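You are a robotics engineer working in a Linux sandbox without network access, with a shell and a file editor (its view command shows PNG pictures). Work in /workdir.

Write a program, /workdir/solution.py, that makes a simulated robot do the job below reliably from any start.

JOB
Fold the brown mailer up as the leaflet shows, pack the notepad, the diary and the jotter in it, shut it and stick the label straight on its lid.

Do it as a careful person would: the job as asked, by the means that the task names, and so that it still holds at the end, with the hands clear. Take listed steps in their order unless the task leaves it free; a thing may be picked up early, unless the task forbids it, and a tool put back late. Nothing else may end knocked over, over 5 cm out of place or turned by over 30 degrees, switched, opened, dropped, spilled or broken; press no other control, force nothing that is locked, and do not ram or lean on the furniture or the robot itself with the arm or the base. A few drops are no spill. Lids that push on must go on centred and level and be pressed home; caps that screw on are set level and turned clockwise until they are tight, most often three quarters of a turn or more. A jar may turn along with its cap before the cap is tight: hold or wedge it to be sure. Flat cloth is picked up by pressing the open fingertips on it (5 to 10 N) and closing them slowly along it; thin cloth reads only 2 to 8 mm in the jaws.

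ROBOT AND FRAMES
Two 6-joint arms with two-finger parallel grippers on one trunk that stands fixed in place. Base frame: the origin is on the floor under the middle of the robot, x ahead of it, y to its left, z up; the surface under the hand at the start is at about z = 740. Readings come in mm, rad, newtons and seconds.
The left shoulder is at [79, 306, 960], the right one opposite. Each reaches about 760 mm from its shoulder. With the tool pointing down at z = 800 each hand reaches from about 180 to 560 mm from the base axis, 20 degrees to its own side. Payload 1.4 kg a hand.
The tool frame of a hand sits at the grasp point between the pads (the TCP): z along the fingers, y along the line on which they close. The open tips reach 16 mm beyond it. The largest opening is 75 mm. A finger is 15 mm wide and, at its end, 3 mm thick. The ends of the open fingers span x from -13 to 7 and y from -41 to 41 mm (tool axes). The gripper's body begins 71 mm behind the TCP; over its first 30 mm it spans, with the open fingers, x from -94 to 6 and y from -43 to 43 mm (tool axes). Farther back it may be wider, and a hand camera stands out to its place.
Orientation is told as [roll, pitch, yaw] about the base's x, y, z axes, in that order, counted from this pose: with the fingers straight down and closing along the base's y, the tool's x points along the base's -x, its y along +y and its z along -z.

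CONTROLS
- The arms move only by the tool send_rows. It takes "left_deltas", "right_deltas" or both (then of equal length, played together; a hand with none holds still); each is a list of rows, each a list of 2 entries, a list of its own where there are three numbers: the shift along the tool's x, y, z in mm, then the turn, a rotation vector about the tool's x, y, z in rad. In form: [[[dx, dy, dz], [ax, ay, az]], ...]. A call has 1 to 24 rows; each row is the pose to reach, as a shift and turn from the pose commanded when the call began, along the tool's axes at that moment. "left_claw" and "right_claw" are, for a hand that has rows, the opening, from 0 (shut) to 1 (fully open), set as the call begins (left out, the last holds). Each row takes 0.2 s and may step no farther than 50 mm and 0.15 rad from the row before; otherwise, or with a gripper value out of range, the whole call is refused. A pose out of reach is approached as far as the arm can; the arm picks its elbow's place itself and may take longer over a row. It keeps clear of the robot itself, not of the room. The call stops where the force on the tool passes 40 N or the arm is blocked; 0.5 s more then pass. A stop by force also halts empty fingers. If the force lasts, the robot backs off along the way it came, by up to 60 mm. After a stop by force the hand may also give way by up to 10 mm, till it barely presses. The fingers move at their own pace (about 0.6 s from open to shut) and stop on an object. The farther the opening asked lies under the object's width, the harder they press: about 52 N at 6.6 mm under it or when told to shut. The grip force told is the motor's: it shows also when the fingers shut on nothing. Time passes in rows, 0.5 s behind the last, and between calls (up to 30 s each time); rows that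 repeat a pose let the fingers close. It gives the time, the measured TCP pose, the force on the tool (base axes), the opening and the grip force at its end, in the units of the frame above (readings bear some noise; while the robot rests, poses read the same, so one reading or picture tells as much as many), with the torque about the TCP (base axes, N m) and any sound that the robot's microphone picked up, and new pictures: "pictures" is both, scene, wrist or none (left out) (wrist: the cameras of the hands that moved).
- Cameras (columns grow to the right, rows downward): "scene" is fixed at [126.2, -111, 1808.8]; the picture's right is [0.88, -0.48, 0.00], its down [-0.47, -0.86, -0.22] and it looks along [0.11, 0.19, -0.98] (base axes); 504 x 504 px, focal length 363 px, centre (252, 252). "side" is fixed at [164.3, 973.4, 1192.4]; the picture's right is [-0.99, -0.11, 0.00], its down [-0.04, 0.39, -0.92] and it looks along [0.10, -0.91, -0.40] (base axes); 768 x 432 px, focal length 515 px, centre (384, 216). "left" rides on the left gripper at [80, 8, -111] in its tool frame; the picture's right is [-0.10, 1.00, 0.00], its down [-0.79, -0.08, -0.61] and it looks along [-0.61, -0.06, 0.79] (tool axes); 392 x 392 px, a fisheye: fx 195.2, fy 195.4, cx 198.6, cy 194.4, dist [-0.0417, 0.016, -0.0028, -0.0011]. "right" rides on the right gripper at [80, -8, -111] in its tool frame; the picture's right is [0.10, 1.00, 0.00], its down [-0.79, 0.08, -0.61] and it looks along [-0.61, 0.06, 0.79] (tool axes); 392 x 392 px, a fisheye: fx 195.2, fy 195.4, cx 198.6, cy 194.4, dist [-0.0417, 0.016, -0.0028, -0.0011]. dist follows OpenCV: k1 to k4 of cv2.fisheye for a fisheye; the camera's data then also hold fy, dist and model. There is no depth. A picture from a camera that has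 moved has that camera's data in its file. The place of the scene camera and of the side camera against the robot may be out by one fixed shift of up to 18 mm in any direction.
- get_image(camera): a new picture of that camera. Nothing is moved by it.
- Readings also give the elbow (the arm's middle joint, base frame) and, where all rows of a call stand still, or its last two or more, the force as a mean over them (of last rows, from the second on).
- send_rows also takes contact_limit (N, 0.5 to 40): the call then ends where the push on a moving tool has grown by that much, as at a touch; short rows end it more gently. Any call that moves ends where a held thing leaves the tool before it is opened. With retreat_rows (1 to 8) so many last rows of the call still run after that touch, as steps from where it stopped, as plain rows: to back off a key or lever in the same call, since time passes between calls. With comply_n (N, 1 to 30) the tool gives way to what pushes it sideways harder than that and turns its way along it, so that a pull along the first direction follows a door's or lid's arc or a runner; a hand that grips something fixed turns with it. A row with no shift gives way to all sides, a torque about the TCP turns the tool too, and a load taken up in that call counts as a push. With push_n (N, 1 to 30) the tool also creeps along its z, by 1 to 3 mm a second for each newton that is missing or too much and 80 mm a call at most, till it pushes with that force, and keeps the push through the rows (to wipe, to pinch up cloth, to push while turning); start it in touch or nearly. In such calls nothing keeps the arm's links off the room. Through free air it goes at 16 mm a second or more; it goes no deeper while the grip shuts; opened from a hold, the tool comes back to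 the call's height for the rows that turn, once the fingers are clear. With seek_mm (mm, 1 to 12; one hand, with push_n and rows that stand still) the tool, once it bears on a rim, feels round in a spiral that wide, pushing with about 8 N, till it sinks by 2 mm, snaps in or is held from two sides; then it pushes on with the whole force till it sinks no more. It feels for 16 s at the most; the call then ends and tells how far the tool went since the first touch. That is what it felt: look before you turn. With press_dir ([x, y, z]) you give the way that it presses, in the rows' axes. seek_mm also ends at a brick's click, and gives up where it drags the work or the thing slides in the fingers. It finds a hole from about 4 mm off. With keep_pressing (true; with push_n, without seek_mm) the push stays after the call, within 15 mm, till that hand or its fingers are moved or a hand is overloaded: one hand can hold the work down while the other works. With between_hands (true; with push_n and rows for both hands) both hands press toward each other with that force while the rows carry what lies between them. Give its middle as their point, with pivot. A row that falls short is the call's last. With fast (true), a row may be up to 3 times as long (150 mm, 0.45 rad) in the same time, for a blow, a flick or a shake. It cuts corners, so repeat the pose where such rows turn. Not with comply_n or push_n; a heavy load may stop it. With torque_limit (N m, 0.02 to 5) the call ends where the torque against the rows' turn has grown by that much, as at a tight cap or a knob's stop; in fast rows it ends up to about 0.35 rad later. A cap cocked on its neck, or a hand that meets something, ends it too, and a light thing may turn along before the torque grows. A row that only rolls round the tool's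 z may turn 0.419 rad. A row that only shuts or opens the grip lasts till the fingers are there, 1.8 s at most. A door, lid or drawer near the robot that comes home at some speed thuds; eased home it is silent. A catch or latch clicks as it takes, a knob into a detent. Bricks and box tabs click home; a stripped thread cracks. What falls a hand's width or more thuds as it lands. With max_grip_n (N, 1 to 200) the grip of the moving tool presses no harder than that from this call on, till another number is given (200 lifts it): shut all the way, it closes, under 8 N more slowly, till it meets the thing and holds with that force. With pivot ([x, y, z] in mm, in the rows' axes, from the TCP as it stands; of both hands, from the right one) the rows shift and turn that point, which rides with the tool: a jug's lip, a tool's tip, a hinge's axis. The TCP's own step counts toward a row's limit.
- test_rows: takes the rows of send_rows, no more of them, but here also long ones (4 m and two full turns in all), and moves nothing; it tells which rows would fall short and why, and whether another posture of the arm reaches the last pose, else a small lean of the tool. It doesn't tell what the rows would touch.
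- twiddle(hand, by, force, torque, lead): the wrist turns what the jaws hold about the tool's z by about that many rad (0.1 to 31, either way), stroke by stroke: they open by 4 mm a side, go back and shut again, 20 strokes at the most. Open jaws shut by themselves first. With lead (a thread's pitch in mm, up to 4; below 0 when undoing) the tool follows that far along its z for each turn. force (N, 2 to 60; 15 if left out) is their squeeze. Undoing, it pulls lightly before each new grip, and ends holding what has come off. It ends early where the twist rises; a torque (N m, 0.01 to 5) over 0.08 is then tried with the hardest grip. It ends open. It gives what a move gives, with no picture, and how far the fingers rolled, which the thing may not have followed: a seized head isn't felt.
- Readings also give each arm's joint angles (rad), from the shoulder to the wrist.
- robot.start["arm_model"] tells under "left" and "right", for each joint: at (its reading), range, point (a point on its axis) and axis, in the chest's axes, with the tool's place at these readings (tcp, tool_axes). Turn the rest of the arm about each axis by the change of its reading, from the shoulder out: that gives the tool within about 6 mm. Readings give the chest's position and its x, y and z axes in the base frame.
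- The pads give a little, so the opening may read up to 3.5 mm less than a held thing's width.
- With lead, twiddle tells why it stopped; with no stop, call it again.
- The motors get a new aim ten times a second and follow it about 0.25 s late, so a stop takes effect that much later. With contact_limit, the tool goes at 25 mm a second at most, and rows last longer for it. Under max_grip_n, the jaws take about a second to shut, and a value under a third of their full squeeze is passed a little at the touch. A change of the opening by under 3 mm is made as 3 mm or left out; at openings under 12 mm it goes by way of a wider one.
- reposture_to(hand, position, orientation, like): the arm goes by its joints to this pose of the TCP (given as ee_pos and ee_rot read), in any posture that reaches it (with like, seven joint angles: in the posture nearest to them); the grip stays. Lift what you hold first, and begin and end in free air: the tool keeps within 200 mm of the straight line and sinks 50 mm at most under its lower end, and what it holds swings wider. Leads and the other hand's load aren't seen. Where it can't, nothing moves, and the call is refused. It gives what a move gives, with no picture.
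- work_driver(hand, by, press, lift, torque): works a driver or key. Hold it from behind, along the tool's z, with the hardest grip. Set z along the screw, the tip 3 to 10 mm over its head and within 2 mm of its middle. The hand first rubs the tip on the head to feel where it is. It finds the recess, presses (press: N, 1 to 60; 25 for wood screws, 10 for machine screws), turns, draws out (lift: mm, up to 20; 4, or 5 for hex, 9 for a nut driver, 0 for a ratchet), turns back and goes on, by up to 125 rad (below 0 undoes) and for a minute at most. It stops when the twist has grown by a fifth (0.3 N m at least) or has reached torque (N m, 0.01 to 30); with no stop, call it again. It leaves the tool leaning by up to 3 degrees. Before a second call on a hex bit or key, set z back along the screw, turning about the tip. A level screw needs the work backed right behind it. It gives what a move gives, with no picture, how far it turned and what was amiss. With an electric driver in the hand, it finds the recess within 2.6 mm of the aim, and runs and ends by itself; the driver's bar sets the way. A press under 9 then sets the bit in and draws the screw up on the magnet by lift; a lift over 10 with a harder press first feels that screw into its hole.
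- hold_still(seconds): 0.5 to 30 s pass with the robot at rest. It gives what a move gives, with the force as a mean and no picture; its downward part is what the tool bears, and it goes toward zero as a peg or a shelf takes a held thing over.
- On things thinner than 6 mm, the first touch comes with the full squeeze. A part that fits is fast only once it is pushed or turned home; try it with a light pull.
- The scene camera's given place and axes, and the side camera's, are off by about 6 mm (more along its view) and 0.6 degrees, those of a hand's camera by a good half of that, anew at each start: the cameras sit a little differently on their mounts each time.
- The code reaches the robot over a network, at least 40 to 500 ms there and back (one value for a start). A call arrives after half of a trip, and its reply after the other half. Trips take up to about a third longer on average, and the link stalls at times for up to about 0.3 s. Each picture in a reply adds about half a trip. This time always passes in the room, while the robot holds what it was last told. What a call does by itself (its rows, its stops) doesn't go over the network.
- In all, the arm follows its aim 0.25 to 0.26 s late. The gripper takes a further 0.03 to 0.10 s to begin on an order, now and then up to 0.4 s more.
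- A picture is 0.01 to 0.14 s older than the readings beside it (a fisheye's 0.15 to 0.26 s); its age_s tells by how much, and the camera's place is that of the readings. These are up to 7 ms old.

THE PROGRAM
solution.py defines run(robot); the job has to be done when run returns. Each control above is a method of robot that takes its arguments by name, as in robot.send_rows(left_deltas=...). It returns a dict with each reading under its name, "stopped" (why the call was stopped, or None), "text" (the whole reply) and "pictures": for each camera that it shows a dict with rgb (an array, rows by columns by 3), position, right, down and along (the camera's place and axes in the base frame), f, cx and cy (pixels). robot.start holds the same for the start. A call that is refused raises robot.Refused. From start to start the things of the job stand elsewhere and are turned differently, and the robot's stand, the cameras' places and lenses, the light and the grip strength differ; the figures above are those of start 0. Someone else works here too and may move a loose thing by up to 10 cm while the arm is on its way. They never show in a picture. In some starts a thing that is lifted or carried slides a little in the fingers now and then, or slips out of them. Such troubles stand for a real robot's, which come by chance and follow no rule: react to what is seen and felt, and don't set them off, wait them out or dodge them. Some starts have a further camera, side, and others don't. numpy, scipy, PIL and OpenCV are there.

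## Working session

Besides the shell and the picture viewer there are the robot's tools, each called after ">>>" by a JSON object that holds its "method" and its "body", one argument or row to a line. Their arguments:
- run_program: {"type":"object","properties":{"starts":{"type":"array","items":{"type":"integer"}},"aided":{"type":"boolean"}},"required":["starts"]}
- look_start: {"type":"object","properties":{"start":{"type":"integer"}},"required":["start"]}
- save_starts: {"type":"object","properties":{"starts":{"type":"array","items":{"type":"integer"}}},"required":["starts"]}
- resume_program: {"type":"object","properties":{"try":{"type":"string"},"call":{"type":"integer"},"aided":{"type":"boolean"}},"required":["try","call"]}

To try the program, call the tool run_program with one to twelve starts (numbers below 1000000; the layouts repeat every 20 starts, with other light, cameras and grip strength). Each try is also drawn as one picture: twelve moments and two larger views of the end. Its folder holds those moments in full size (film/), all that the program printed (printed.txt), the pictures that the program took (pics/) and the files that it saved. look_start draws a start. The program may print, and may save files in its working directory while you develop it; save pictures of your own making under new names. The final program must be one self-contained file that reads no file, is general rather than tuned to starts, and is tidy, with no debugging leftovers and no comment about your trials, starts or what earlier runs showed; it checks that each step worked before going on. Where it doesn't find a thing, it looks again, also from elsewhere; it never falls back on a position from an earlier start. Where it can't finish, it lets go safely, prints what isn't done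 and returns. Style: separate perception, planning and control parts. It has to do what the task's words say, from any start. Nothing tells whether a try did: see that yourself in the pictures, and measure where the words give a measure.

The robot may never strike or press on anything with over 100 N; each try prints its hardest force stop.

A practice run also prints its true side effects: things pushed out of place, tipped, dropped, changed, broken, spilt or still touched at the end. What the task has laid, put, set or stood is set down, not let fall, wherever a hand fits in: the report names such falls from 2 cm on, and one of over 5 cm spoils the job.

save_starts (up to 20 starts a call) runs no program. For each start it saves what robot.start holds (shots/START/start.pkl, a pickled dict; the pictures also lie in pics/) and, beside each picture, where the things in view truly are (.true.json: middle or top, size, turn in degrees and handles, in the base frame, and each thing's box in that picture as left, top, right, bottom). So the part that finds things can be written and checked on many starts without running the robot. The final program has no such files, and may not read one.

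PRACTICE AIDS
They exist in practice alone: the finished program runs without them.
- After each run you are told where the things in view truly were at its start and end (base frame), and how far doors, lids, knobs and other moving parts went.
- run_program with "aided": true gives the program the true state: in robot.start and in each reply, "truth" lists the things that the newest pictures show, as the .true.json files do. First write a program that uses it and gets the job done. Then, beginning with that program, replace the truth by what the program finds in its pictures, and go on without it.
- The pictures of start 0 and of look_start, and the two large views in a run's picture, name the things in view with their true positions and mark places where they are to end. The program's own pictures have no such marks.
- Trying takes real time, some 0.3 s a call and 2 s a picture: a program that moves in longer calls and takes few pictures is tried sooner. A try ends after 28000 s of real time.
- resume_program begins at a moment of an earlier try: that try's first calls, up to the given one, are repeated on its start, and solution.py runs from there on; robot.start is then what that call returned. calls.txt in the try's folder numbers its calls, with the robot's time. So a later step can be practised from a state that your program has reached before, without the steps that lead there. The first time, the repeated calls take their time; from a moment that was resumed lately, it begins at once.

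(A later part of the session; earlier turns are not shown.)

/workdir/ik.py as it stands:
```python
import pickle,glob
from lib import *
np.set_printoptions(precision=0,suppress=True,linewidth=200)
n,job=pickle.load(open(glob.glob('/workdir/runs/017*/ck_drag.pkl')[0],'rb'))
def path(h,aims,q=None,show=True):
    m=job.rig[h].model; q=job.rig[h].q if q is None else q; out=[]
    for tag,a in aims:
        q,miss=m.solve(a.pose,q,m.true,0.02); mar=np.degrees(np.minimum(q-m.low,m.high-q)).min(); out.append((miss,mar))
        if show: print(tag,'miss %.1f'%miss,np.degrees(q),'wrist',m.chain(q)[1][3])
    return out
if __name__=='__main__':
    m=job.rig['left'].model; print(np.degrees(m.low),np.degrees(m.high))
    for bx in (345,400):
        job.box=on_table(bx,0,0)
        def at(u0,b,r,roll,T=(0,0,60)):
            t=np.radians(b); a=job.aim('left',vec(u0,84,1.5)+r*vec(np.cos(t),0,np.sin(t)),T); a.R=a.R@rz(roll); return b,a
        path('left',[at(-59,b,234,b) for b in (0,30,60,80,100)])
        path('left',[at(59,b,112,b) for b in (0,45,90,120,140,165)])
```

```bash
cd /workdir && cat src/g_job.py
```

```text
# =============================================================================
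# The job
# =============================================================================

OUTER_PAD = TIP + (0, FULL_OPENING / 2, 0)


class Job:
    def __init__(self, robot):
        self.rig = Rig(robot)
        self.calibration = None
        self.box = None
        self.folds = {}

    def aim(self, hand, place, turn=(0, 0, 0), force=(0, 0, 0), point=TIP, torque=(0, 0, 0), frame=None):
        """An aim in the mailer's frame, told for the left hand and mirrored for the right.

        turn: the yaw, then how far the fingers swing forward and inward.
        """
        s = SIDE[hand]
        mirror = vec(1, s, 1)
        frame = frame or self.box
        return Aim(frame(mirror * place), frame.R @ hand_axes(s * turn[0], turn[1], -s * turn[2]),
                   self.box.R @ (mirror * force), mirror * point, self.box.R @ (s * mirror * torque))

    def here(self, hand):
        arm = self.rig[hand]
        return self.box.inv()(arm.tip(arm.aim.point)) * (1, SIDE[hand], 1)

    def survey(self):
        rig = self.rig
        self.box = on_table(340, 0, 0)
        rig.move({h: self.aim(h, (-20, 340, 200)) for h in HANDS})
        blank = find_blank([rig.picture(c) for c in ("scene", "left", "right")])
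        self.calibration = Calibration({h: rig[h].model for h in HANDS}, blank)
        for camera in rig.cameras - set(HANDS):
            self.calibration.add(rig.picture(camera))
        self.box = on_table(340, 0.6 * blank.p[1], 0)
        for view in (((0, 150, 130), (0, 0, 0)), ((-20, 130, 110), (-70, 0, 35)), ((70, 130, 110), (-25, 25, 20)),
                     ((10, 130, 100), (30, 0, 40)), ((-30, 190, 110), (-50, -10, 5)), ((30, 100, 100), (0, 10, 15))):
            rig.move({h: self.aim(h, *view) for h in HANDS}, rest=1, claws=dict.fromkeys(HANDS, 0))
            for hand in HANDS:
                self.calibration.add(rig.picture(hand))
        self.box = self.calibration.mailer
        for view in (((20, 110, 25), (-45, 15, 25)), ((0, 90, 20), (0, 0, 10))):
            rig.move({h: self.aim(h, *view) for h in HANDS}, rest=1)
            for hand in HANDS:
                self.calibration.add(rig.picture(hand))
        self.box = self.calibration.mailer

    def touch(self, spots):
        """Set fingertips down gently; spots maps a hand to (place, turn, point)."""
        for rise, speed in ((9, 100), (-3, 15)):
            self.rig.move({h: self.aim(h, vec(*place) + (0, 0, rise), turn, point=point)
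                           for h, (place, turn, point) in spots.items()}, speed=speed, rest=int(rise < 0))

    def press(self, hands, newtons):
        rig = self.rig
        rig.move({h: Aim(rig[h].tip(rig[h].aim.point), rig[h].aim.R, (0, 0, -newtons), rig[h].aim.point)
                  for h in hands})

    def lift_off(self, hands, rise=30):
        aims = {h: self.rig[h].aim for h in hands}
        self.rig.move({h: [a.shifted(0, (0, 0, 0)), a.shifted((0, 0, rise), (0, 0, 0))] for h, a in aims.items()})

    def drag(self, goal):
        rig = self.rig
        self.touch({h: ((0, 90, CARD), (0, 0, 10), TIP) for h in HANDS})
        self.press(HANDS, 6)
        paths = {}
        for h in HANDS:
            aim = rig[h].aim
            local = self.box.inv()(aim.place)
            places = [self.box.toward(goal, s)(local) for s in np.linspace(0, 1, 6)]
            paths[h] = [Aim(b, aim.R, aim.force + 2.0 * unit(b - a)) for a, b in zip(places, places[1:])]
        rig.move(paths, speed=60, rest=1)
        self.lift_off(HANDS, 60)
        self.box = goal

    def relocate(self, cameras):
        pictures = [self.rig.picture(c) for c in cameras]
        poses = [self.calibration.camera(p) for p in pictures]
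        box = self.box
        state = lambda x: (poses, box @ Pose((x[0], x[1], 0), rz(x[2])), self.folds)
        x, _, matched, drawn = fit_edges(pictures, state, (15, 15, 6), [24, 16, 10, 6, 3, 2, 2])
        self.box = state(x)[1]
        return matched, drawn

    def hold(self, hand, place, turn, newtons=24):
        self.touch({hand: (place, turn, TIP)})
        self.press([hand], newtons)

    def braced(self, hand, aims, share=0.8):
        """The working hand's aims, and the other hand's, which holds the blank against them."""
        holder = self.rig[OTHER[hand]].aim
        return {hand: aims,
                OTHER[hand]: [holder.shifted(0, (*(-share * a.force[:2]), holder.force[2])) for a in aims]}

    def pry(self, hand, edge, out, radius, turn, point, preload, resist, angle):
        """Lift a flap off the table by the friction of one fingertip pushed against its edge."""
        rig, edge, out, up = self.rig, vec(*edge), vec(*out), vec(0, 0, 1)
        self.touch({hand: (edge + 6 * out, turn, point)})
        start = self.here(hand)
        start += out * ((edge - start) @ out - 2)
        rig.move(self.braced(hand, [self.aim(hand, start, turn, -f * out - 3.5 * up, point) for f in (5, 5, preload)]),
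                 speed=10, rest=1)
        crease = self.here(hand) - radius * out
        aims = []
        for rise in np.r_[0, 0, np.cumsum(np.minimum(np.linspace(0.8, 5, 40), 3.0))]:
            a = min(rise / radius, np.radians(angle))
            radial, tangent = np.cos(a) * out + np.sin(a) * up, np.cos(a) * up - np.sin(a) * out
            aims.append(self.aim(hand, crease + radius * radial, turn,
                                 -preload * radial + resist * min(rise / 6, 1) * tangent, point))
            if a >= np.radians(angle):
                break
        rig.move(self.braced(hand, aims))
        slipped = (self.here(hand) - crease) @ radial < radius - 8
        rig.move(self.braced(hand, [aims[-1].shifted(0, (0, 0, 0)),
                                    self.aim(hand, crease + (radius + 18) * radial, turn, point=point)]), speed=100)
        return not slipped

    def tipped(self, tilt):
        """The mailer's pose when its floor is raised by tilt about the back crease."""
        return self.box @ Pose((59, 0, 0), ry(tilt)) @ Pose((-59, 0, 0))

    def wall(self, name, angle=None, tilt=0.0):
        """The frame in which the front or back wall, at this crease angle, stands upright."""
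        angle = self.folds[name] if angle is None else angle
        return self.tipped(tilt) @ panel_poses({name: angle})[name] @ panel_poses({name: 90})[name].inv()

    def on_lid(self, hand, angle, radius, v, turn, moment=0.0, inward=0.0, gap=1.5, point=TIP):
        """A fingertip on the lid's outer face while the back wall stands at this angle."""
        radial, tangent = ry(-angle)[:, 0], ry(-angle)[:, 2]
        return self.aim(hand, vec(59, v, CARD / 2) + radius * radial - gap * tangent, turn,
                        moment / radius * tangent - inward * radial, point)

    def raise_back_wall(self, hand):
        rig, holder = self.rig, OTHER[hand]
        flat, held = (0, 0, 60), (-90, 25, 25)
        rig.move({hand: self.aim(hand, (185, 165, 40), flat, point=OUTER_PAD),
                  holder: self.aim(holder, (-42, 0, 50), held)}, claws={hand: FULL_OPENING, holder: 0})
        self.hold(holder, (-42, 0, CARD), held, 22)
        rig.move({hand: [self.aim(hand, place, flat, point=OUTER_PAD) for place in ((185, 160, 6), (185, 135, 5))]},
                 speed=50)
        rig.move(self.braced(hand, [self.aim(hand, (185, v, 5), flat, force, OUTER_PAD) for v, force in (
            (115, (0, -2, 1)), (98, (0, -2.5, 1.5)), (82, (0, -2.5, 1.5)))]), speed=30, rest=1)
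        sweep = []
        for angle, radius, moment, v in ((8, 125, 250, 82), (15, 123, 400, 82), (30, 120, 420, 82), (45, 118, 420, 82),
                                         (60, 116, 420, 82), (75, 116, 420, 82), (90, 116, 400, 82), (107, 116, 380, 82),
                                         (90, 120, 200, 82), (70, 124, 50, 82), (50, 128, 0, 82), (42, 128, 0, 175)):
            sweep.append(self.on_lid(hand, angle, radius, v, flat, moment, point=OUTER_PAD))
            sweep[-1].R = sweep[-1].R @ rz(SIDE[hand] * min(angle, 90))
        rig.move(self.braced(hand, sweep), speed=100, rest=1)

    def overfold_back_wall(self, hand):
        rig, holder = self.rig, OTHER[hand]
        self.lift_off([holder], 30)
        rig.move({hand: self.on_lid(hand, 33, 95, 180, (0, 0, 65)),
                  holder: [self.aim(holder, (-45, 150, 50), (-45, 15, 15)), self.aim(holder, (-10, 202, 40))]},
                 claws={hand: 0, holder: 45})
        self.hold(holder, (-10, 202, CARD), (0, 0, 0), 22)
        sweep = [self.on_lid(hand, angle, 88, 72, (np.interp(angle, (70, 170), (0, -60)), 0,
                                                   np.interp(angle, (70, 170), (65, 35))), moment, inward, gap=4)
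                 for angle, moment, inward in ((33, 0, 0), (50, 50, 0), (70, 150, 1), (85, 250, 1.5), (100, 330, 2),
                                               (115, 380, 2), (130, 420, 2), (143, 480, 1.5))]
        rig.move(self.braced(hand, sweep), speed=100, rest=1)
        self.note("over")
        back = [a.shifted(0, 0.4 * a.force) for a in sweep[-2:3:-1]] + [a.shifted(0, (0, 0, 0)) for a in sweep[3:1:-1]]
        rig.move(self.braced(hand, back + [back[-1].shifted(self.box.R @ (0, 100 * SIDE[hand], 10))]))
        self.note("back")

    def tip_back(self, hand):
        rig, turn = self.rig, (-90, 25, 35)
        self.lift_off([OTHER[hand]], 60)
        rig.move({hand: [self.aim(hand, (60, 200, 160), (-45, 10, 45)), self.aim(hand, (0, 170, 175), turn),
                         self.aim(hand, (10, 60, 175), turn)],
                  OTHER[hand]: self.aim(OTHER[hand], (-50, 260, 170), (-90, 20, 15))})
        rig.move({hand: [self.on_lid(hand, angle, 175, 60, turn, gap=-4) for angle in (85, 68, 50, 35, 22)]},
                 speed=120, rest=1)

    def raise_front_wall(self, hand, goal):
        rig, other, turn, grip = self.rig, OTHER[hand], (-90, 0, 20), (-59, 60, 34)
        self.locate()
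        tilt = self.tilt
        rig.move({hand: self.aim(hand, (-59, 70, 85), turn, frame=self.wall("front", 0, tilt))}, claws={hand: 45})
        rig.move({hand: self.aim(hand, grip, turn, frame=self.wall("front", 0, tilt))}, speed=80, rest=1)
        rig.grip(hand, 0, 8, max_grip_n=30)
        self.note("pinched")
        aim = rig[other].aim
        rig.move({other: [aim.shifted(self.box.R @ (0, 60 * SIDE[other], 40)),
                          self.aim(other, (60, 250, 150), (-60, 10, 40))]})
        steps = [(tilt * (1 - share), 100 * share) for share in (0.2, 0.5, 0.8, 1.0)]
        rig.move({hand: [self.aim(hand, grip, turn, (0, 0, -7), frame=self.wall("front", angle, rise))
                         for rise, angle in steps]}, speed=80, rest=1)
        self.note("folded")
        self.locate()
        start, aims = self.box, []
        grip = self.here(hand)
        for share in (0, 0.5, 1):
            self.box = start.toward(goal, share)
            aims.append(self.aim(hand, (-59, grip[1], grip[2] + 2), turn))
        rig.move({hand: aims + [self.aim(hand, (-59, grip[1], grip[2]), turn, (0, 0, -3))]}, speed=80, rest=1)
        self.locate()

    def on_front_wall(self, hand, angle, force=(0, 0, 0), rise=0.0, tilt=0.0, at=(72, 34)):
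        return self.aim(hand, (-59, at[0], at[1] + rise), (-90, 0, 42), force, frame=self.wall("front", angle, tilt))

    def overfold_front_wall(self, hand):
        self.rig.move({hand: [self.on_front_wall(hand, angle, (0, 0, -8)) for angle in (90, 105, 123)]}, rest=1)
        self.note("over")
        self.rig.move({hand: [self.on_front_wall(hand, angle, (0, 0, -8)) for angle in (105, 90)]}, rest=1)

    def take_front_wall(self, hand):
        rig, other = self.rig, OTHER[hand]
        above = self.on_front_wall(hand, 90, rise=50)
        rig.move({hand: [self.aim(hand, (-30, 130, 120), (0, 0, 35)), above]}, claws={hand: 30})
        rig.move({hand: self.on_front_wall(hand, 90)}, speed=80, rest=1)
        rig.grip(hand, 0, 7, max_grip_n=35)
        rig.move({hand: self.on_front_wall(hand, 90, (0, 0, -8)), other: rig[other].aim.shifted(0, (0, 0, 0))},
                 claws={other: 30}, rest=4)
        rig.move({other: [rig[other].aim.shifted((0, 0, 50)), self.aim(other, (-30, 130, 120), (0, 0, 35))]})

    def on_ear(self, hand, name, angle, push=0.0):
        """A fingertip on the outer face of the ear of the front or back wall."""
        s, t = (1 if name == "back" else -1), np.radians(angle)
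        radial, tangent = vec(-s * np.sin(t), np.cos(t), 0), vec(-s * np.cos(t), -np.sin(t), 0)
        lean = self.box.inv() @ self.wall(name)
        gap = np.interp(angle, (0, 90, 150), (5, 2, 5))
        return self.aim(hand, lean(vec(59 * s, 105, 32) + 39 * radial - gap * tangent), (75, 0, 38),
                        push * lean.R @ tangent)

    def fold_ear(self, hand, name):
        rig, outward = self.rig, self.box.R @ (0, SIDE[hand], 0)
        sweep = [self.on_ear(hand, name, *step) for step in (
            (0, 0), (20, 0.7), (45, 1), (70, 1.2), (95, 1.3), (120, 1.3), (140, 1.3), (156, 1.3))]
        start = sweep[0].shifted(self.box.R @ (20 if name == "back" else -14, 0, 0))
        beside = start.shifted(36 * outward + (0, 0, 10))
        rig.move({hand: [beside.shifted(10 * outward + (0, 0, 50)), beside, start]}, claws={hand: 0})
        rig.move({hand: sweep}, speed=100, rest=1)
        self.note("ear")
        back = [a.shifted(0, (0, 0, 0)) for a in sweep[-2:3:-1]]
        rig.move({hand: back + [back[-1].shifted(70 * outward + (0, 0, 50))]})

    def lay_on_back(self, hand, goal):
        """Roll the mailer over its back crease until the lid lies on the table, and drag it to the goal."""
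        rig = self.rig
        grip = self.here(hand)

        def held(tilt, angle, rise=0.0, force=(0, 0, 0)):
            return self.aim(hand, (-59, grip[1], grip[2] + rise), (-90, 0, 42), force, frame=self.wall("front", angle, tilt))

        rig.move({hand: [held(tilt, angle) for tilt, angle in ((0, 90), (15, 72), (35, 60), (58, 52))]}, speed=100)
        start, aims = self.box, []
        for share in (0.5, 1.0):
            self.box = start.toward(goal, share)
            aims.append(held(58, 52).shifted((0, 0, 4)))
        rig.move({hand: aims + [held(58, 52)]}, speed=100, rest=1)
        rig.grip(hand, 30, 4)
        rig.move({hand: [held(58, 52, 50), held(58, 52, 50).shifted(self.box.R @ (30, 90 * SIDE[hand], 0))]})

    @property
    def lying(self):
        """The frame of the mailer on its back: its origin is on the table under the upright floor."""
        return self.box @ Pose((59 + CARD / 2, 0, 0))

    def square_up(self, hand):
        """Push the floor upright and the front wall level, and keep pressing on it."""
        rig, anchor, turn = self.rig, OTHER[hand], (-90, 10, 42)

        def on_top(tilt, angle, gap=0.0, force=(0, 0, 0)):
            place = self.box.inv()(self.wall("front", angle, tilt)((-62 - gap, 0, 46))) + (0, -18, CARD / 2)
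            return self.aim(hand, place, turn, force)

        first = on_top(self.tilt, self.folds["front"], 18)
        rig.move({anchor: self.aim(anchor, (175, 125, 50), (0, 10, 20)), hand: [first.shifted((0, 0, 40)), first]},
                 claws={hand: 0, anchor: 0})
        self.hold(anchor, (175, 125, CARD), (0, 10, 20), 14)
        self.note("anchored")
        rig.move({hand: [on_top(self.tilt, self.folds["front"], 0), on_top(68, 72, 0, (2.5, 0, -2)),
                         on_top(77, 83, 0, (2, 0, -5)), on_top(84, 91, 0, (0, 0, -13))]}, speed=60, rest=1)
        self.note("square")
        self.lift_off([anchor], 60)
        self.note("pressed")

    def on_side(self, hand, angles, radius, u, turn, moment=0.0, drag=0.0, gap=4.5, point=TIP, tilt=0.0):
        """A fingertip on the inner wall's outer face, at the angles of the side's three creases."""
        place = vec(u, 108.2, CARD / 2)
        for angle, length in zip(np.cumsum(angles), (58.1, 6.9, radius)):
            radial, tangent = rx(angle)[:, 1], rx(angle)[:, 2]
            place = place + length * radial
        force = moment / (radius + (65 if angles[1] < 10 else 7)) * (tangent + drag * radial)
        frame = self.box.inv() @ self.tipped(tilt)
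        return self.aim(hand, frame(place - gap * tangent), turn, frame.R @ force, point)

    def raise_side(self, hand):
        """Swing the side flap up once, so that it stays half raised and keeps the ears in."""
        rig, holder, low = self.rig, OTHER[hand], (0, 8, 48)
        at = self.here(holder)[1:]
        rig.move({holder: self.on_front_wall(holder, 90, at=at)})
        rig.move({hand: [self.aim(hand, (-30, 260, 90), low), self.aim(hand, (-30, 250, 28), low)],
                  holder: self.on_front_wall(holder, 62, tilt=28, at=at)}, speed=120, rest=1)
        self.note("lifted")
        rig.move({hand: self.aim(hand, (-30, 206, 27), low)}, speed=80, rest=1)
        sweep = [self.on_side(hand, (angle, 0, 0), 36, u, turn, moment) for angle, u, turn, moment in (
            (17, -28, low, 200), (35, -22, low, 220), (60, -15, (0, 12, 44), 260), (90, -10, (0, 20, 30), 350))]
        rig.move({hand: sweep[0].shifted(0, (0, 0, 0)), holder: self.on_front_wall(holder, 82, rise=-1, at=at)},
                 speed=80, rest=1)
        rig.move({hand: sweep[0], holder: self.on_front_wall(holder, 82, (0, 0, -14), at=at)}, rest=1)
        self.note("under")
        rig.move(self.braced(hand, sweep), speed=100, rest=1)
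        self.note("raised")
        back = [a.shifted(0, (0, 0, 0)) for a in sweep[:0:-1]]
        rig.move(self.braced(hand, back + [self.aim(hand, (-22, 250, 75), low), self.aim(hand, (-22, 250, 150), low)]))
        rig.move({holder: self.on_front_wall(holder, 90, (0, 0, -8), at=at)})

    def roll_lying(self, hand):
        rig, finger = self.rig, TIP - (0, 22, 0)

        def on(angles, turn, moment=0.0, drag=0.0, gap=4.5, u=14):
            return self.on_side(hand, angles, 24, u, turn, moment, drag, gap, finger, 90)

        rest = self.folds[f"{hand} outer"]
        first = on((rest, 0, 0), (40, 15, 18), gap=16)
        rig.move({hand: [self.aim(hand, (120, 200, 190), (20, 10, 15)), first.shifted((0, 0, 100)), first]},
                 claws={hand: 44})
        self.note("behind")
        rig.move(self.braced(hand, [on((rest, 0, 0), (40, 15, 18)), on((70, 3, 3), (22, 5, 22), 150),
                                    on((90, 8, 6), (5, -5, 22), 280)]), speed=80, rest=1)
        self.note("swung")
        holder = OTHER[hand]
        top = self.here(holder)
        rig.move({holder: self.aim(holder, (106.5, top[1], 119.5), (-90, 10, 42), (0, 0, -24))}, rest=1)
        self.note("pressed")
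        for step in (((90, 35, 12), (10, -8, 16), 230, 0.2), ((90, 65, 14), (15, -11, 9), 260, 0.4),
                     ((90, 90, 18), (15, -14, 3), 280, 0.5), ((90, 92, 48), (10, -20, 0), 280, 0.5)):
            rig.move(self.braced(hand, [on(*step)]), speed=40, rest=1)
            self.note("roll")

    def note(self, tag):
        pass
```

```bash
cd /workdir && cat harness.py && cat solution.py && cat clr.py && cat t21.py && ls runs/053*/ck
```

```text
import sys,pickle,glob,cv2,os,time,numpy as np
import lib
from lib import *
class Rec:
    """dev wrapper: counts calls, logs, keeps pictures with truth"""
    def __init__(s,robot,n=0,verbose=True):
        s.rb=robot; s.start=robot.start; s.Refused=robot.Refused; s.n=n; s.T={}; s.job=None; s.verbose=verbose; s.tag=''
    def _do(s,name,kw):
        if s.job is not None and name!='get_image':
            os.makedirs('ck',exist_ok=True); s.job.rig.robot=None; pickle.dump((s.n,s.job),open(f'ck/{s.n}.pkl','wb')); s.job.rig.robot=s
        r=getattr(s.rb,name)(**kw); s.n+=1; s.last=r
        for c,p in (r.get('pictures') or {}).items():
            cv2.imwrite(f'pics/p{s.n:03d}{s.tag}_{c}.png',p['rgb'][...,::-1])
            pickle.dump(dict(pic=p,truth=r.get('truth'),box=getattr(s.job,'box',None),folds=dict(getattr(s.job,'folds',{}))),open(f'pics/p{s.n:03d}_{c}.pkl','wb'))
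        if r.get('pictures'):
            for t in r.get('truth') or []: s.T[t['name']]=dict(t,n=s.n)
        if name=='send_rows':
            ex=[l for l in r['text'].split('\n') if l and not l.startswith(('time_s','left_','right_','chest','stops so far')) and 'allow a turn' not in l]
            if ex: print(f'   [{s.n}]',' | '.join(ex)[:260])
        return r
    def __getattr__(s,name): return lambda **kw:s._do(name,kw)
def setup(robot,resume=None,at=None,fresh=()):
    sys.stdout=open('log.txt','w',buffering=1); np.set_printoptions(precision=1,suppress=True,linewidth=200)
    if resume:
        f=f'ck/{resume[1]}' if isinstance(resume[1],int) else f'ck_{resume[1]}'
        n,job=pickle.load(open(glob.glob(f'/workdir/runs/{resume[0]}*/{f}.pkl')[0],'rb')); rec=Rec(robot,at or n); job.rig.robot=rec
        for h in fresh: job.rig[h].read(robot.start); job.rig[h].restart()
        off=np.linalg.norm(np.array(robot.start['left_ee_pos'])-job.rig['left'].reading.p) if 'left_ee_pos' in robot.start else -1
        print('resumed at',n,'off',round(off,1))
    else:
        rec=Rec(robot); job=Job(rec)
    rec.job=job; LAST.append(job)
    return job,rec
def guard(f):
    import traceback
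    def run(robot):
        try: f(robot)
        except Exception as e:
            tb=traceback.extract_tb(e.__traceback__); print('EXC',type(e).__name__,str(e)[:200],[(t.name,t.lineno) for t in tb][1:])
            if LAST:
                try: show(LAST[0],'at exc'); snap(LAST[0],'exc',('side','left','right'))
                except Exception as e2: print(e2)
    return run
LAST=[]
def ck(job,name):
    rec=job.rig.robot; job.rig.robot=None; pickle.dump((rec.n,job),open(f'ck_{name}.pkl','wb')); job.rig.robot=rec; print('CK',name,rec.n)
def show(job,tag='',hands=HANDS):
    o=[]
    for h in hands:
        a=job.rig[h]; B=job.box.inv(); t=B(a.tip(a.aim.point))
        o.append(f"{h[0]} {t} e{t-B(a.aim.place)} r{np.degrees(a.pose.gap(a.aim.pose)[1]):.0f} F{job.box.R.T@a.force} w{a.width:.0f}")
    print(f' [{job.rig.robot.n}] {tag}',' | '.join(o))
SH={'front wall':'front','back wall':'back','lid':'lid'}
for h in HANDS:
    for a,b in (('front ear','front ear'),('back ear','back ear'),('outer wall','outer'),('wall top','top'),('inner wall','inner'),('lid wing','wing')): SH[f'{h} {a}']=f'{h} {b}'
def tfolds(truth): return {SH.get(t['name'][13:],'tuck' if 'now' in t else None):t['now'] for t in truth or [] if 'now' in t}
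def brief(f): return ' '.join(f"{n if ' ' not in n else n[0].upper()+''.join(w[0] for w in n.split()[1:])}={a:.0f}" for n,a in sorted(f.items()) if abs(a)>.6)
def snap(job,tag,cams=('side',)):
    rec=job.rig.robot; rec.tag='_'+tag; T=[]
    for c in cams: T+=rec.get_image(camera=c).get('truth') or []
    rec.tag=''; m=[t for t in T if t['name']=='brown mailer']
    print(f'  TRUE[{rec.n}] {tag}',(m[-1]['centre'],m[-1]['yaw']+90,m[-1]['tilt']) if m else '',brief(tfolds(T)))
    if m: rec.box=on_table(*m[-1]['centre'][:2],m[-1]['yaw']+90)
    return tfolds(T)
CEN={'back':(88,0),'front':(-87.7,0),'lid':(174.2,0),'tuck':(257,0),'floor':(0,0)}
for h,s in SIDE.items():
    for n,c in (('back ear',(86.7,131)),('front ear',(-86.7,131)),('inner',(0,201.5)),('wing',(175.6,118.5)),('outer',(0,137.4)),('top',(0,169.8))): CEN[f'{h} {n}']=(c[0],s*c[1])
def tstate(T,box,folds):
    """true pose and folds from a truth list; unseen folds are fitted, starting from the given ones"""
    seen=tfolds(T); miss=[n for n in CREASES if n not in seen]; obs={}
    for t in T:
        if 'now' in t: obs[SH.get(t['name'][13:],'tuck')]=t
        if t['name']=='brown mailer': obs['floor']=t
    def st(x): return Pose(box.p+x[:3],rot(x[3:6]*.01)@box.R),dict(seen,**{n:folds.get(n,0)+a for n,a in zip(miss,x[6:])})
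    def res(x):
        B,f=st(x); P=panel_poses(f); r=[x[6:]*.01]
        for n,t in obs.items():
            r.append((B@P[n])((*CEN[n],1.5))-t['centre']-vec(0,0,.5))
            if n!='floor': r.append(50*((B@P[n]).R@vec(*PANELS[n][2],0)-t['axis']))
        return np.concatenate(r)
    return st(least_squares(res,np.zeros(6+len(miss))).x)
def see(job,tag,cams=('side','scene'),use=True):
    rec=job.rig.robot; rec.tag='_'+tag; T=[]
    for c in cams: T+=rec.get_image(camera=c).get('truth') or []
    rec.tag=''; B,f=tstate(T,job.box,job.folds); seen=tfolds(T)
    e=Rotation.from_matrix(B.R).as_euler('ZXY',degrees=True)[[0,2,1]]
    print(f'  TRUE[{rec.n}] {tag}',B.p-(0,0,740),'ypr',e,brief(seen),('| ~'+brief({n:a for n,a in f.items() if n not in seen})) if len(seen)<16 else '')
    job.folds=f; rec.B=B
    if use: job.box=on_table(*B.p[:2],B.yaw) if np.abs(e[1:]).max()<4 else job.box
    return B,f
NOTE=dict(cams=('side',),on=True)
def _note(job,tag):
    if NOTE['on']: show(job,tag); keep=dict(job.folds); job.folds=getattr(job,'tf',keep); job.tf=see(job,tag,NOTE['cams'],False)[1]; job.folds=keep
Job.note=_note
def _locate(job,*a,**k):
    job.folds=getattr(job,'tf',job.folds); B,f=see(job,'loc',('side','scene'),False); job.tf=dict(f); v=B.R[:,1]; yaw=np.degrees(np.arctan2(-v[0],v[1]))
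    u=rz(-yaw)@B.R[:,0]; job.tilt=np.degrees(np.arctan2(-u[2],u[0]))
    job.box=on_table(*(B((59,0,1.5))[:2]-rz(yaw)[:2,0]*(59+1.5*np.sin(np.radians(job.tilt)))),yaw)
    if abs(job.tilt)>4: print('     box',job.box.p[:2],round(yaw,1),'tilt',round(job.tilt,1))
Job.locate=_locate
import sys
sys.path.insert(0,'/workdir')
from harness import *
@guard
def run(robot):
    job,rec=setup(robot,('041','lears')); rig=job.rig
    A=job.aim; here=job.here; L,R='left','right'
    job.locate(); job.raise_side(L); job.locate()
    job.take_front_wall(L); job.locate()
    job.box=on_table(372,105,0); rig.move({L:[rig[L].aim.shifted((0,0,2),(0,0,0)),job.on_front_wall(L,90,rise=2),job.on_front_wall(L,90,(0,0,-8))]},speed=80,rest=1); job.locate()
    NOTE['on']=False
    job.fold_ear(R,'front'); job.fold_ear(R,'back'); job.locate()
    NOTE['on']=True
    job.raise_side(R); job.locate(); ck(job,'flaps')
    job.lay_on_back(L,on_table(270,60,0)); job.locate(); ck(job,'laid')
    job.square_up(R); job.locate(); ck(job,'square')
    job.roll_lying(L); ck(job,'rolled')
"""offline clearance + reach check"""
from ik import job
from lib import *
np.set_printoptions(precision=0,suppress=True,linewidth=200)
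OUT=[(5,16),(-9,16),(-20,0),(-40,-20),(-65,-40),(-94,-55),(-94,-71),(5,-71)]
def grid(poly,step):
    p=np.array(poly,np.float32); e=outline_samples(poly,step)[0]
    g=[(a,b) for a in np.arange(p[:,0].min(),p[:,0].max(),step*2) for b in np.arange(p[:,1].min(),p[:,1].max(),step*2) if cv2.pointPolygonTest(p,(float(a),float(b)),False)>0]
    return np.vstack([e,p]+([g] if g else []))
FG=grid(OUT,3)
def cyl(a,b,r):
    a,b=np.array(a,float),np.array(b,float); d=unit(b-a); e=unit(np.cross(d,(.3,.5,.81))); f=np.cross(d,e)
    return np.array([a+(b-a)*s+r*(np.cos(t)*e+np.sin(t)*f) for s in np.linspace(0,1,max(2,int(np.linalg.norm(b-a)/8))) for t in np.linspace(0,6.28,20)])
def boxp(x,y,z): return np.array([(a,b,c) for a in np.linspace(*x,12) for b in np.linspace(*y,10) for c in np.linspace(*z,3)])
def parts(h,q,w):
    m=job.rig[h].model; T=m.true(q); t0,pts,ax=m.chain(q); C=T@t0.inv(); o={}
    th=np.interp(FG[:,1],(-71,-62,16),(6,25,3))
    for n,s in (('f+',1),('f-',-1)):
        P=np.vstack([np.c_[FG[:,0],s*(w/2+k*th),FG[:,1]] for k in (0,.5,1)]); o[n]=T(P[P[:,2]<4]); o['tip'+n[1]]=T(P[P[:,2]>=4])
    o['plate']=T(boxp((-94,6),(-43,43),(-88,-71))); o['motor']=T(cyl((-46,0,-88),(-46,0,-190),29))
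    o['cam']=T(np.vstack([boxp((68,103),(-18+8*SIDE[h],18+8*SIDE[h]),(-136,-100)),cyl((0,0,-105),(80,0,-120),10)]))
    c=T((-46,0,-164)); a=C.R@ax[4]*SIDE[h]
    o['j5']=cyl(c,c+100*a,28); o['fore']=cyl(C(pts[3]),C(pts[2]),32)
    return o
PG={n:grid(p[3],2.5) for n,p in PANELS.items()}
from scipy.spatial import cKDTree
def world(box,folds):
    P=panel_poses(folds); return {n:cKDTree((box@P[n])(np.c_[g,np.full(len(g),1.5)])) for n,g in PG.items()}
def ab(n): return n if ' ' not in n else n[0].upper()+''.join(w[0] for w in n.split()[1:])
Q={}
def check(tag,h,aim,w=0,folds={},lim=10,other=None,box=None):
    m=job.rig[h].model; q,miss=m.solve(aim.pose,Q.get(h,job.rig[h].q),m.true,.02)
    if miss>3:
        q2,m2=m.solve(aim.pose,job.rig[h].q,m.true,.02)
        if m2<miss: q,miss=q2,m2
    Q[h]=q; mar=np.degrees(np.minimum(q-m.low,m.high-q)); o=parts(h,q,w); W=world(box or job.box,folds); out=[]
    for n,P in o.items():
        if not n.startswith('tip'):
            d={k:t.query(P,distance_upper_bound=40)[0].min()-1.5 for k,t in W.items()}
            out+=[f'{n}/{ab(k)}:{v:.0f}' for k,v in d.items() if v<lim]
            if P[:,2].min()-740<lim-4: out.append(f'{n}/table:{P[:,2].min()-740:.0f}')
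        e=np.linalg.norm(np.maximum(np.c_[P[:,0]-165,P[:,2]-860,800-P[:,2]],0),axis=1).min()
        if e<25: out.append(f'{n}/PLATE:{e:.0f}')
    if other is not None:
        d=cKDTree(np.vstack(list(other.values()))).query(np.vstack(list(o.values())))[0].min()
        if d<60: out.append(f'OTHER:{d:.0f}')
    print(tag,h[0],'MISS %.0f'%miss if miss>1 else '',f'J{mar.argmin()+1}:{mar.min():.0f}',' '.join(out))
    return o
from clr import *
job.box=on_table(366,104,0); L,R='left','right'
base={'front':90,'back':58,'left front ear':86,'left back ear':76,'left outer':41}; job.folds=base
def env(o):
    P=job.box.inv()(np.vstack(list(o.values()))); P=P[P[:,2]<85]; return f'     v {P[:,1].min():.0f} u {P[:,0].min():.0f}..{P[:,0].max():.0f}'
o=check('hold',L,job.on_front_wall(L,90),3,base,lim=0)
def on_ear(hand,name,angle,turn,d=(0,0,0)):
    a=job.on_ear(hand,name,angle); b=job.aim(hand,(0,0,0),turn); a.R=b.R; return a.shifted(job.box.R@(vec(*d)*(1,SIDE[hand],1)))
for name,seq in (('back',((0,(30,0,38),(20,26,60)),(0,(30,0,38),(20,20,10)),(0,(30,0,38),(20,0,0)),(0,(30,0,38),(0,0,0)),(20,(45,0,38),(0,0,0)),(45,(62,0,38),(0,0,0)),(70,(75,0,38),(0,0,0)),(120,(75,0,38),(0,0,0)),(156,(75,0,38),(0,0,0)))),
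   ('front',((0,(75,0,38),(-14,0,50)),(0,(75,0,38),(-14,0,0)),(0,(75,0,38),(0,0,0)),(45,(75,0,38),(0,0,0)),(156,(75,0,38),(0,0,0))))):
  for ang,turn,d in seq:
    print(env(check(f'{name} {ang} {d}',R,on_ear(R,name,ang,turn,d),0,dict(base,**{f'right {name} ear':ang}),other=o,lim=8)))
110.pkl
111.pkl
113.pkl
114.pkl
115.pkl
117.pkl
119.pkl
120.pkl
123.pkl
124.pkl
125.pkl
126.pkl
127.pkl
130.pkl
133.pkl
134.pkl
135.pkl
136.pkl
```

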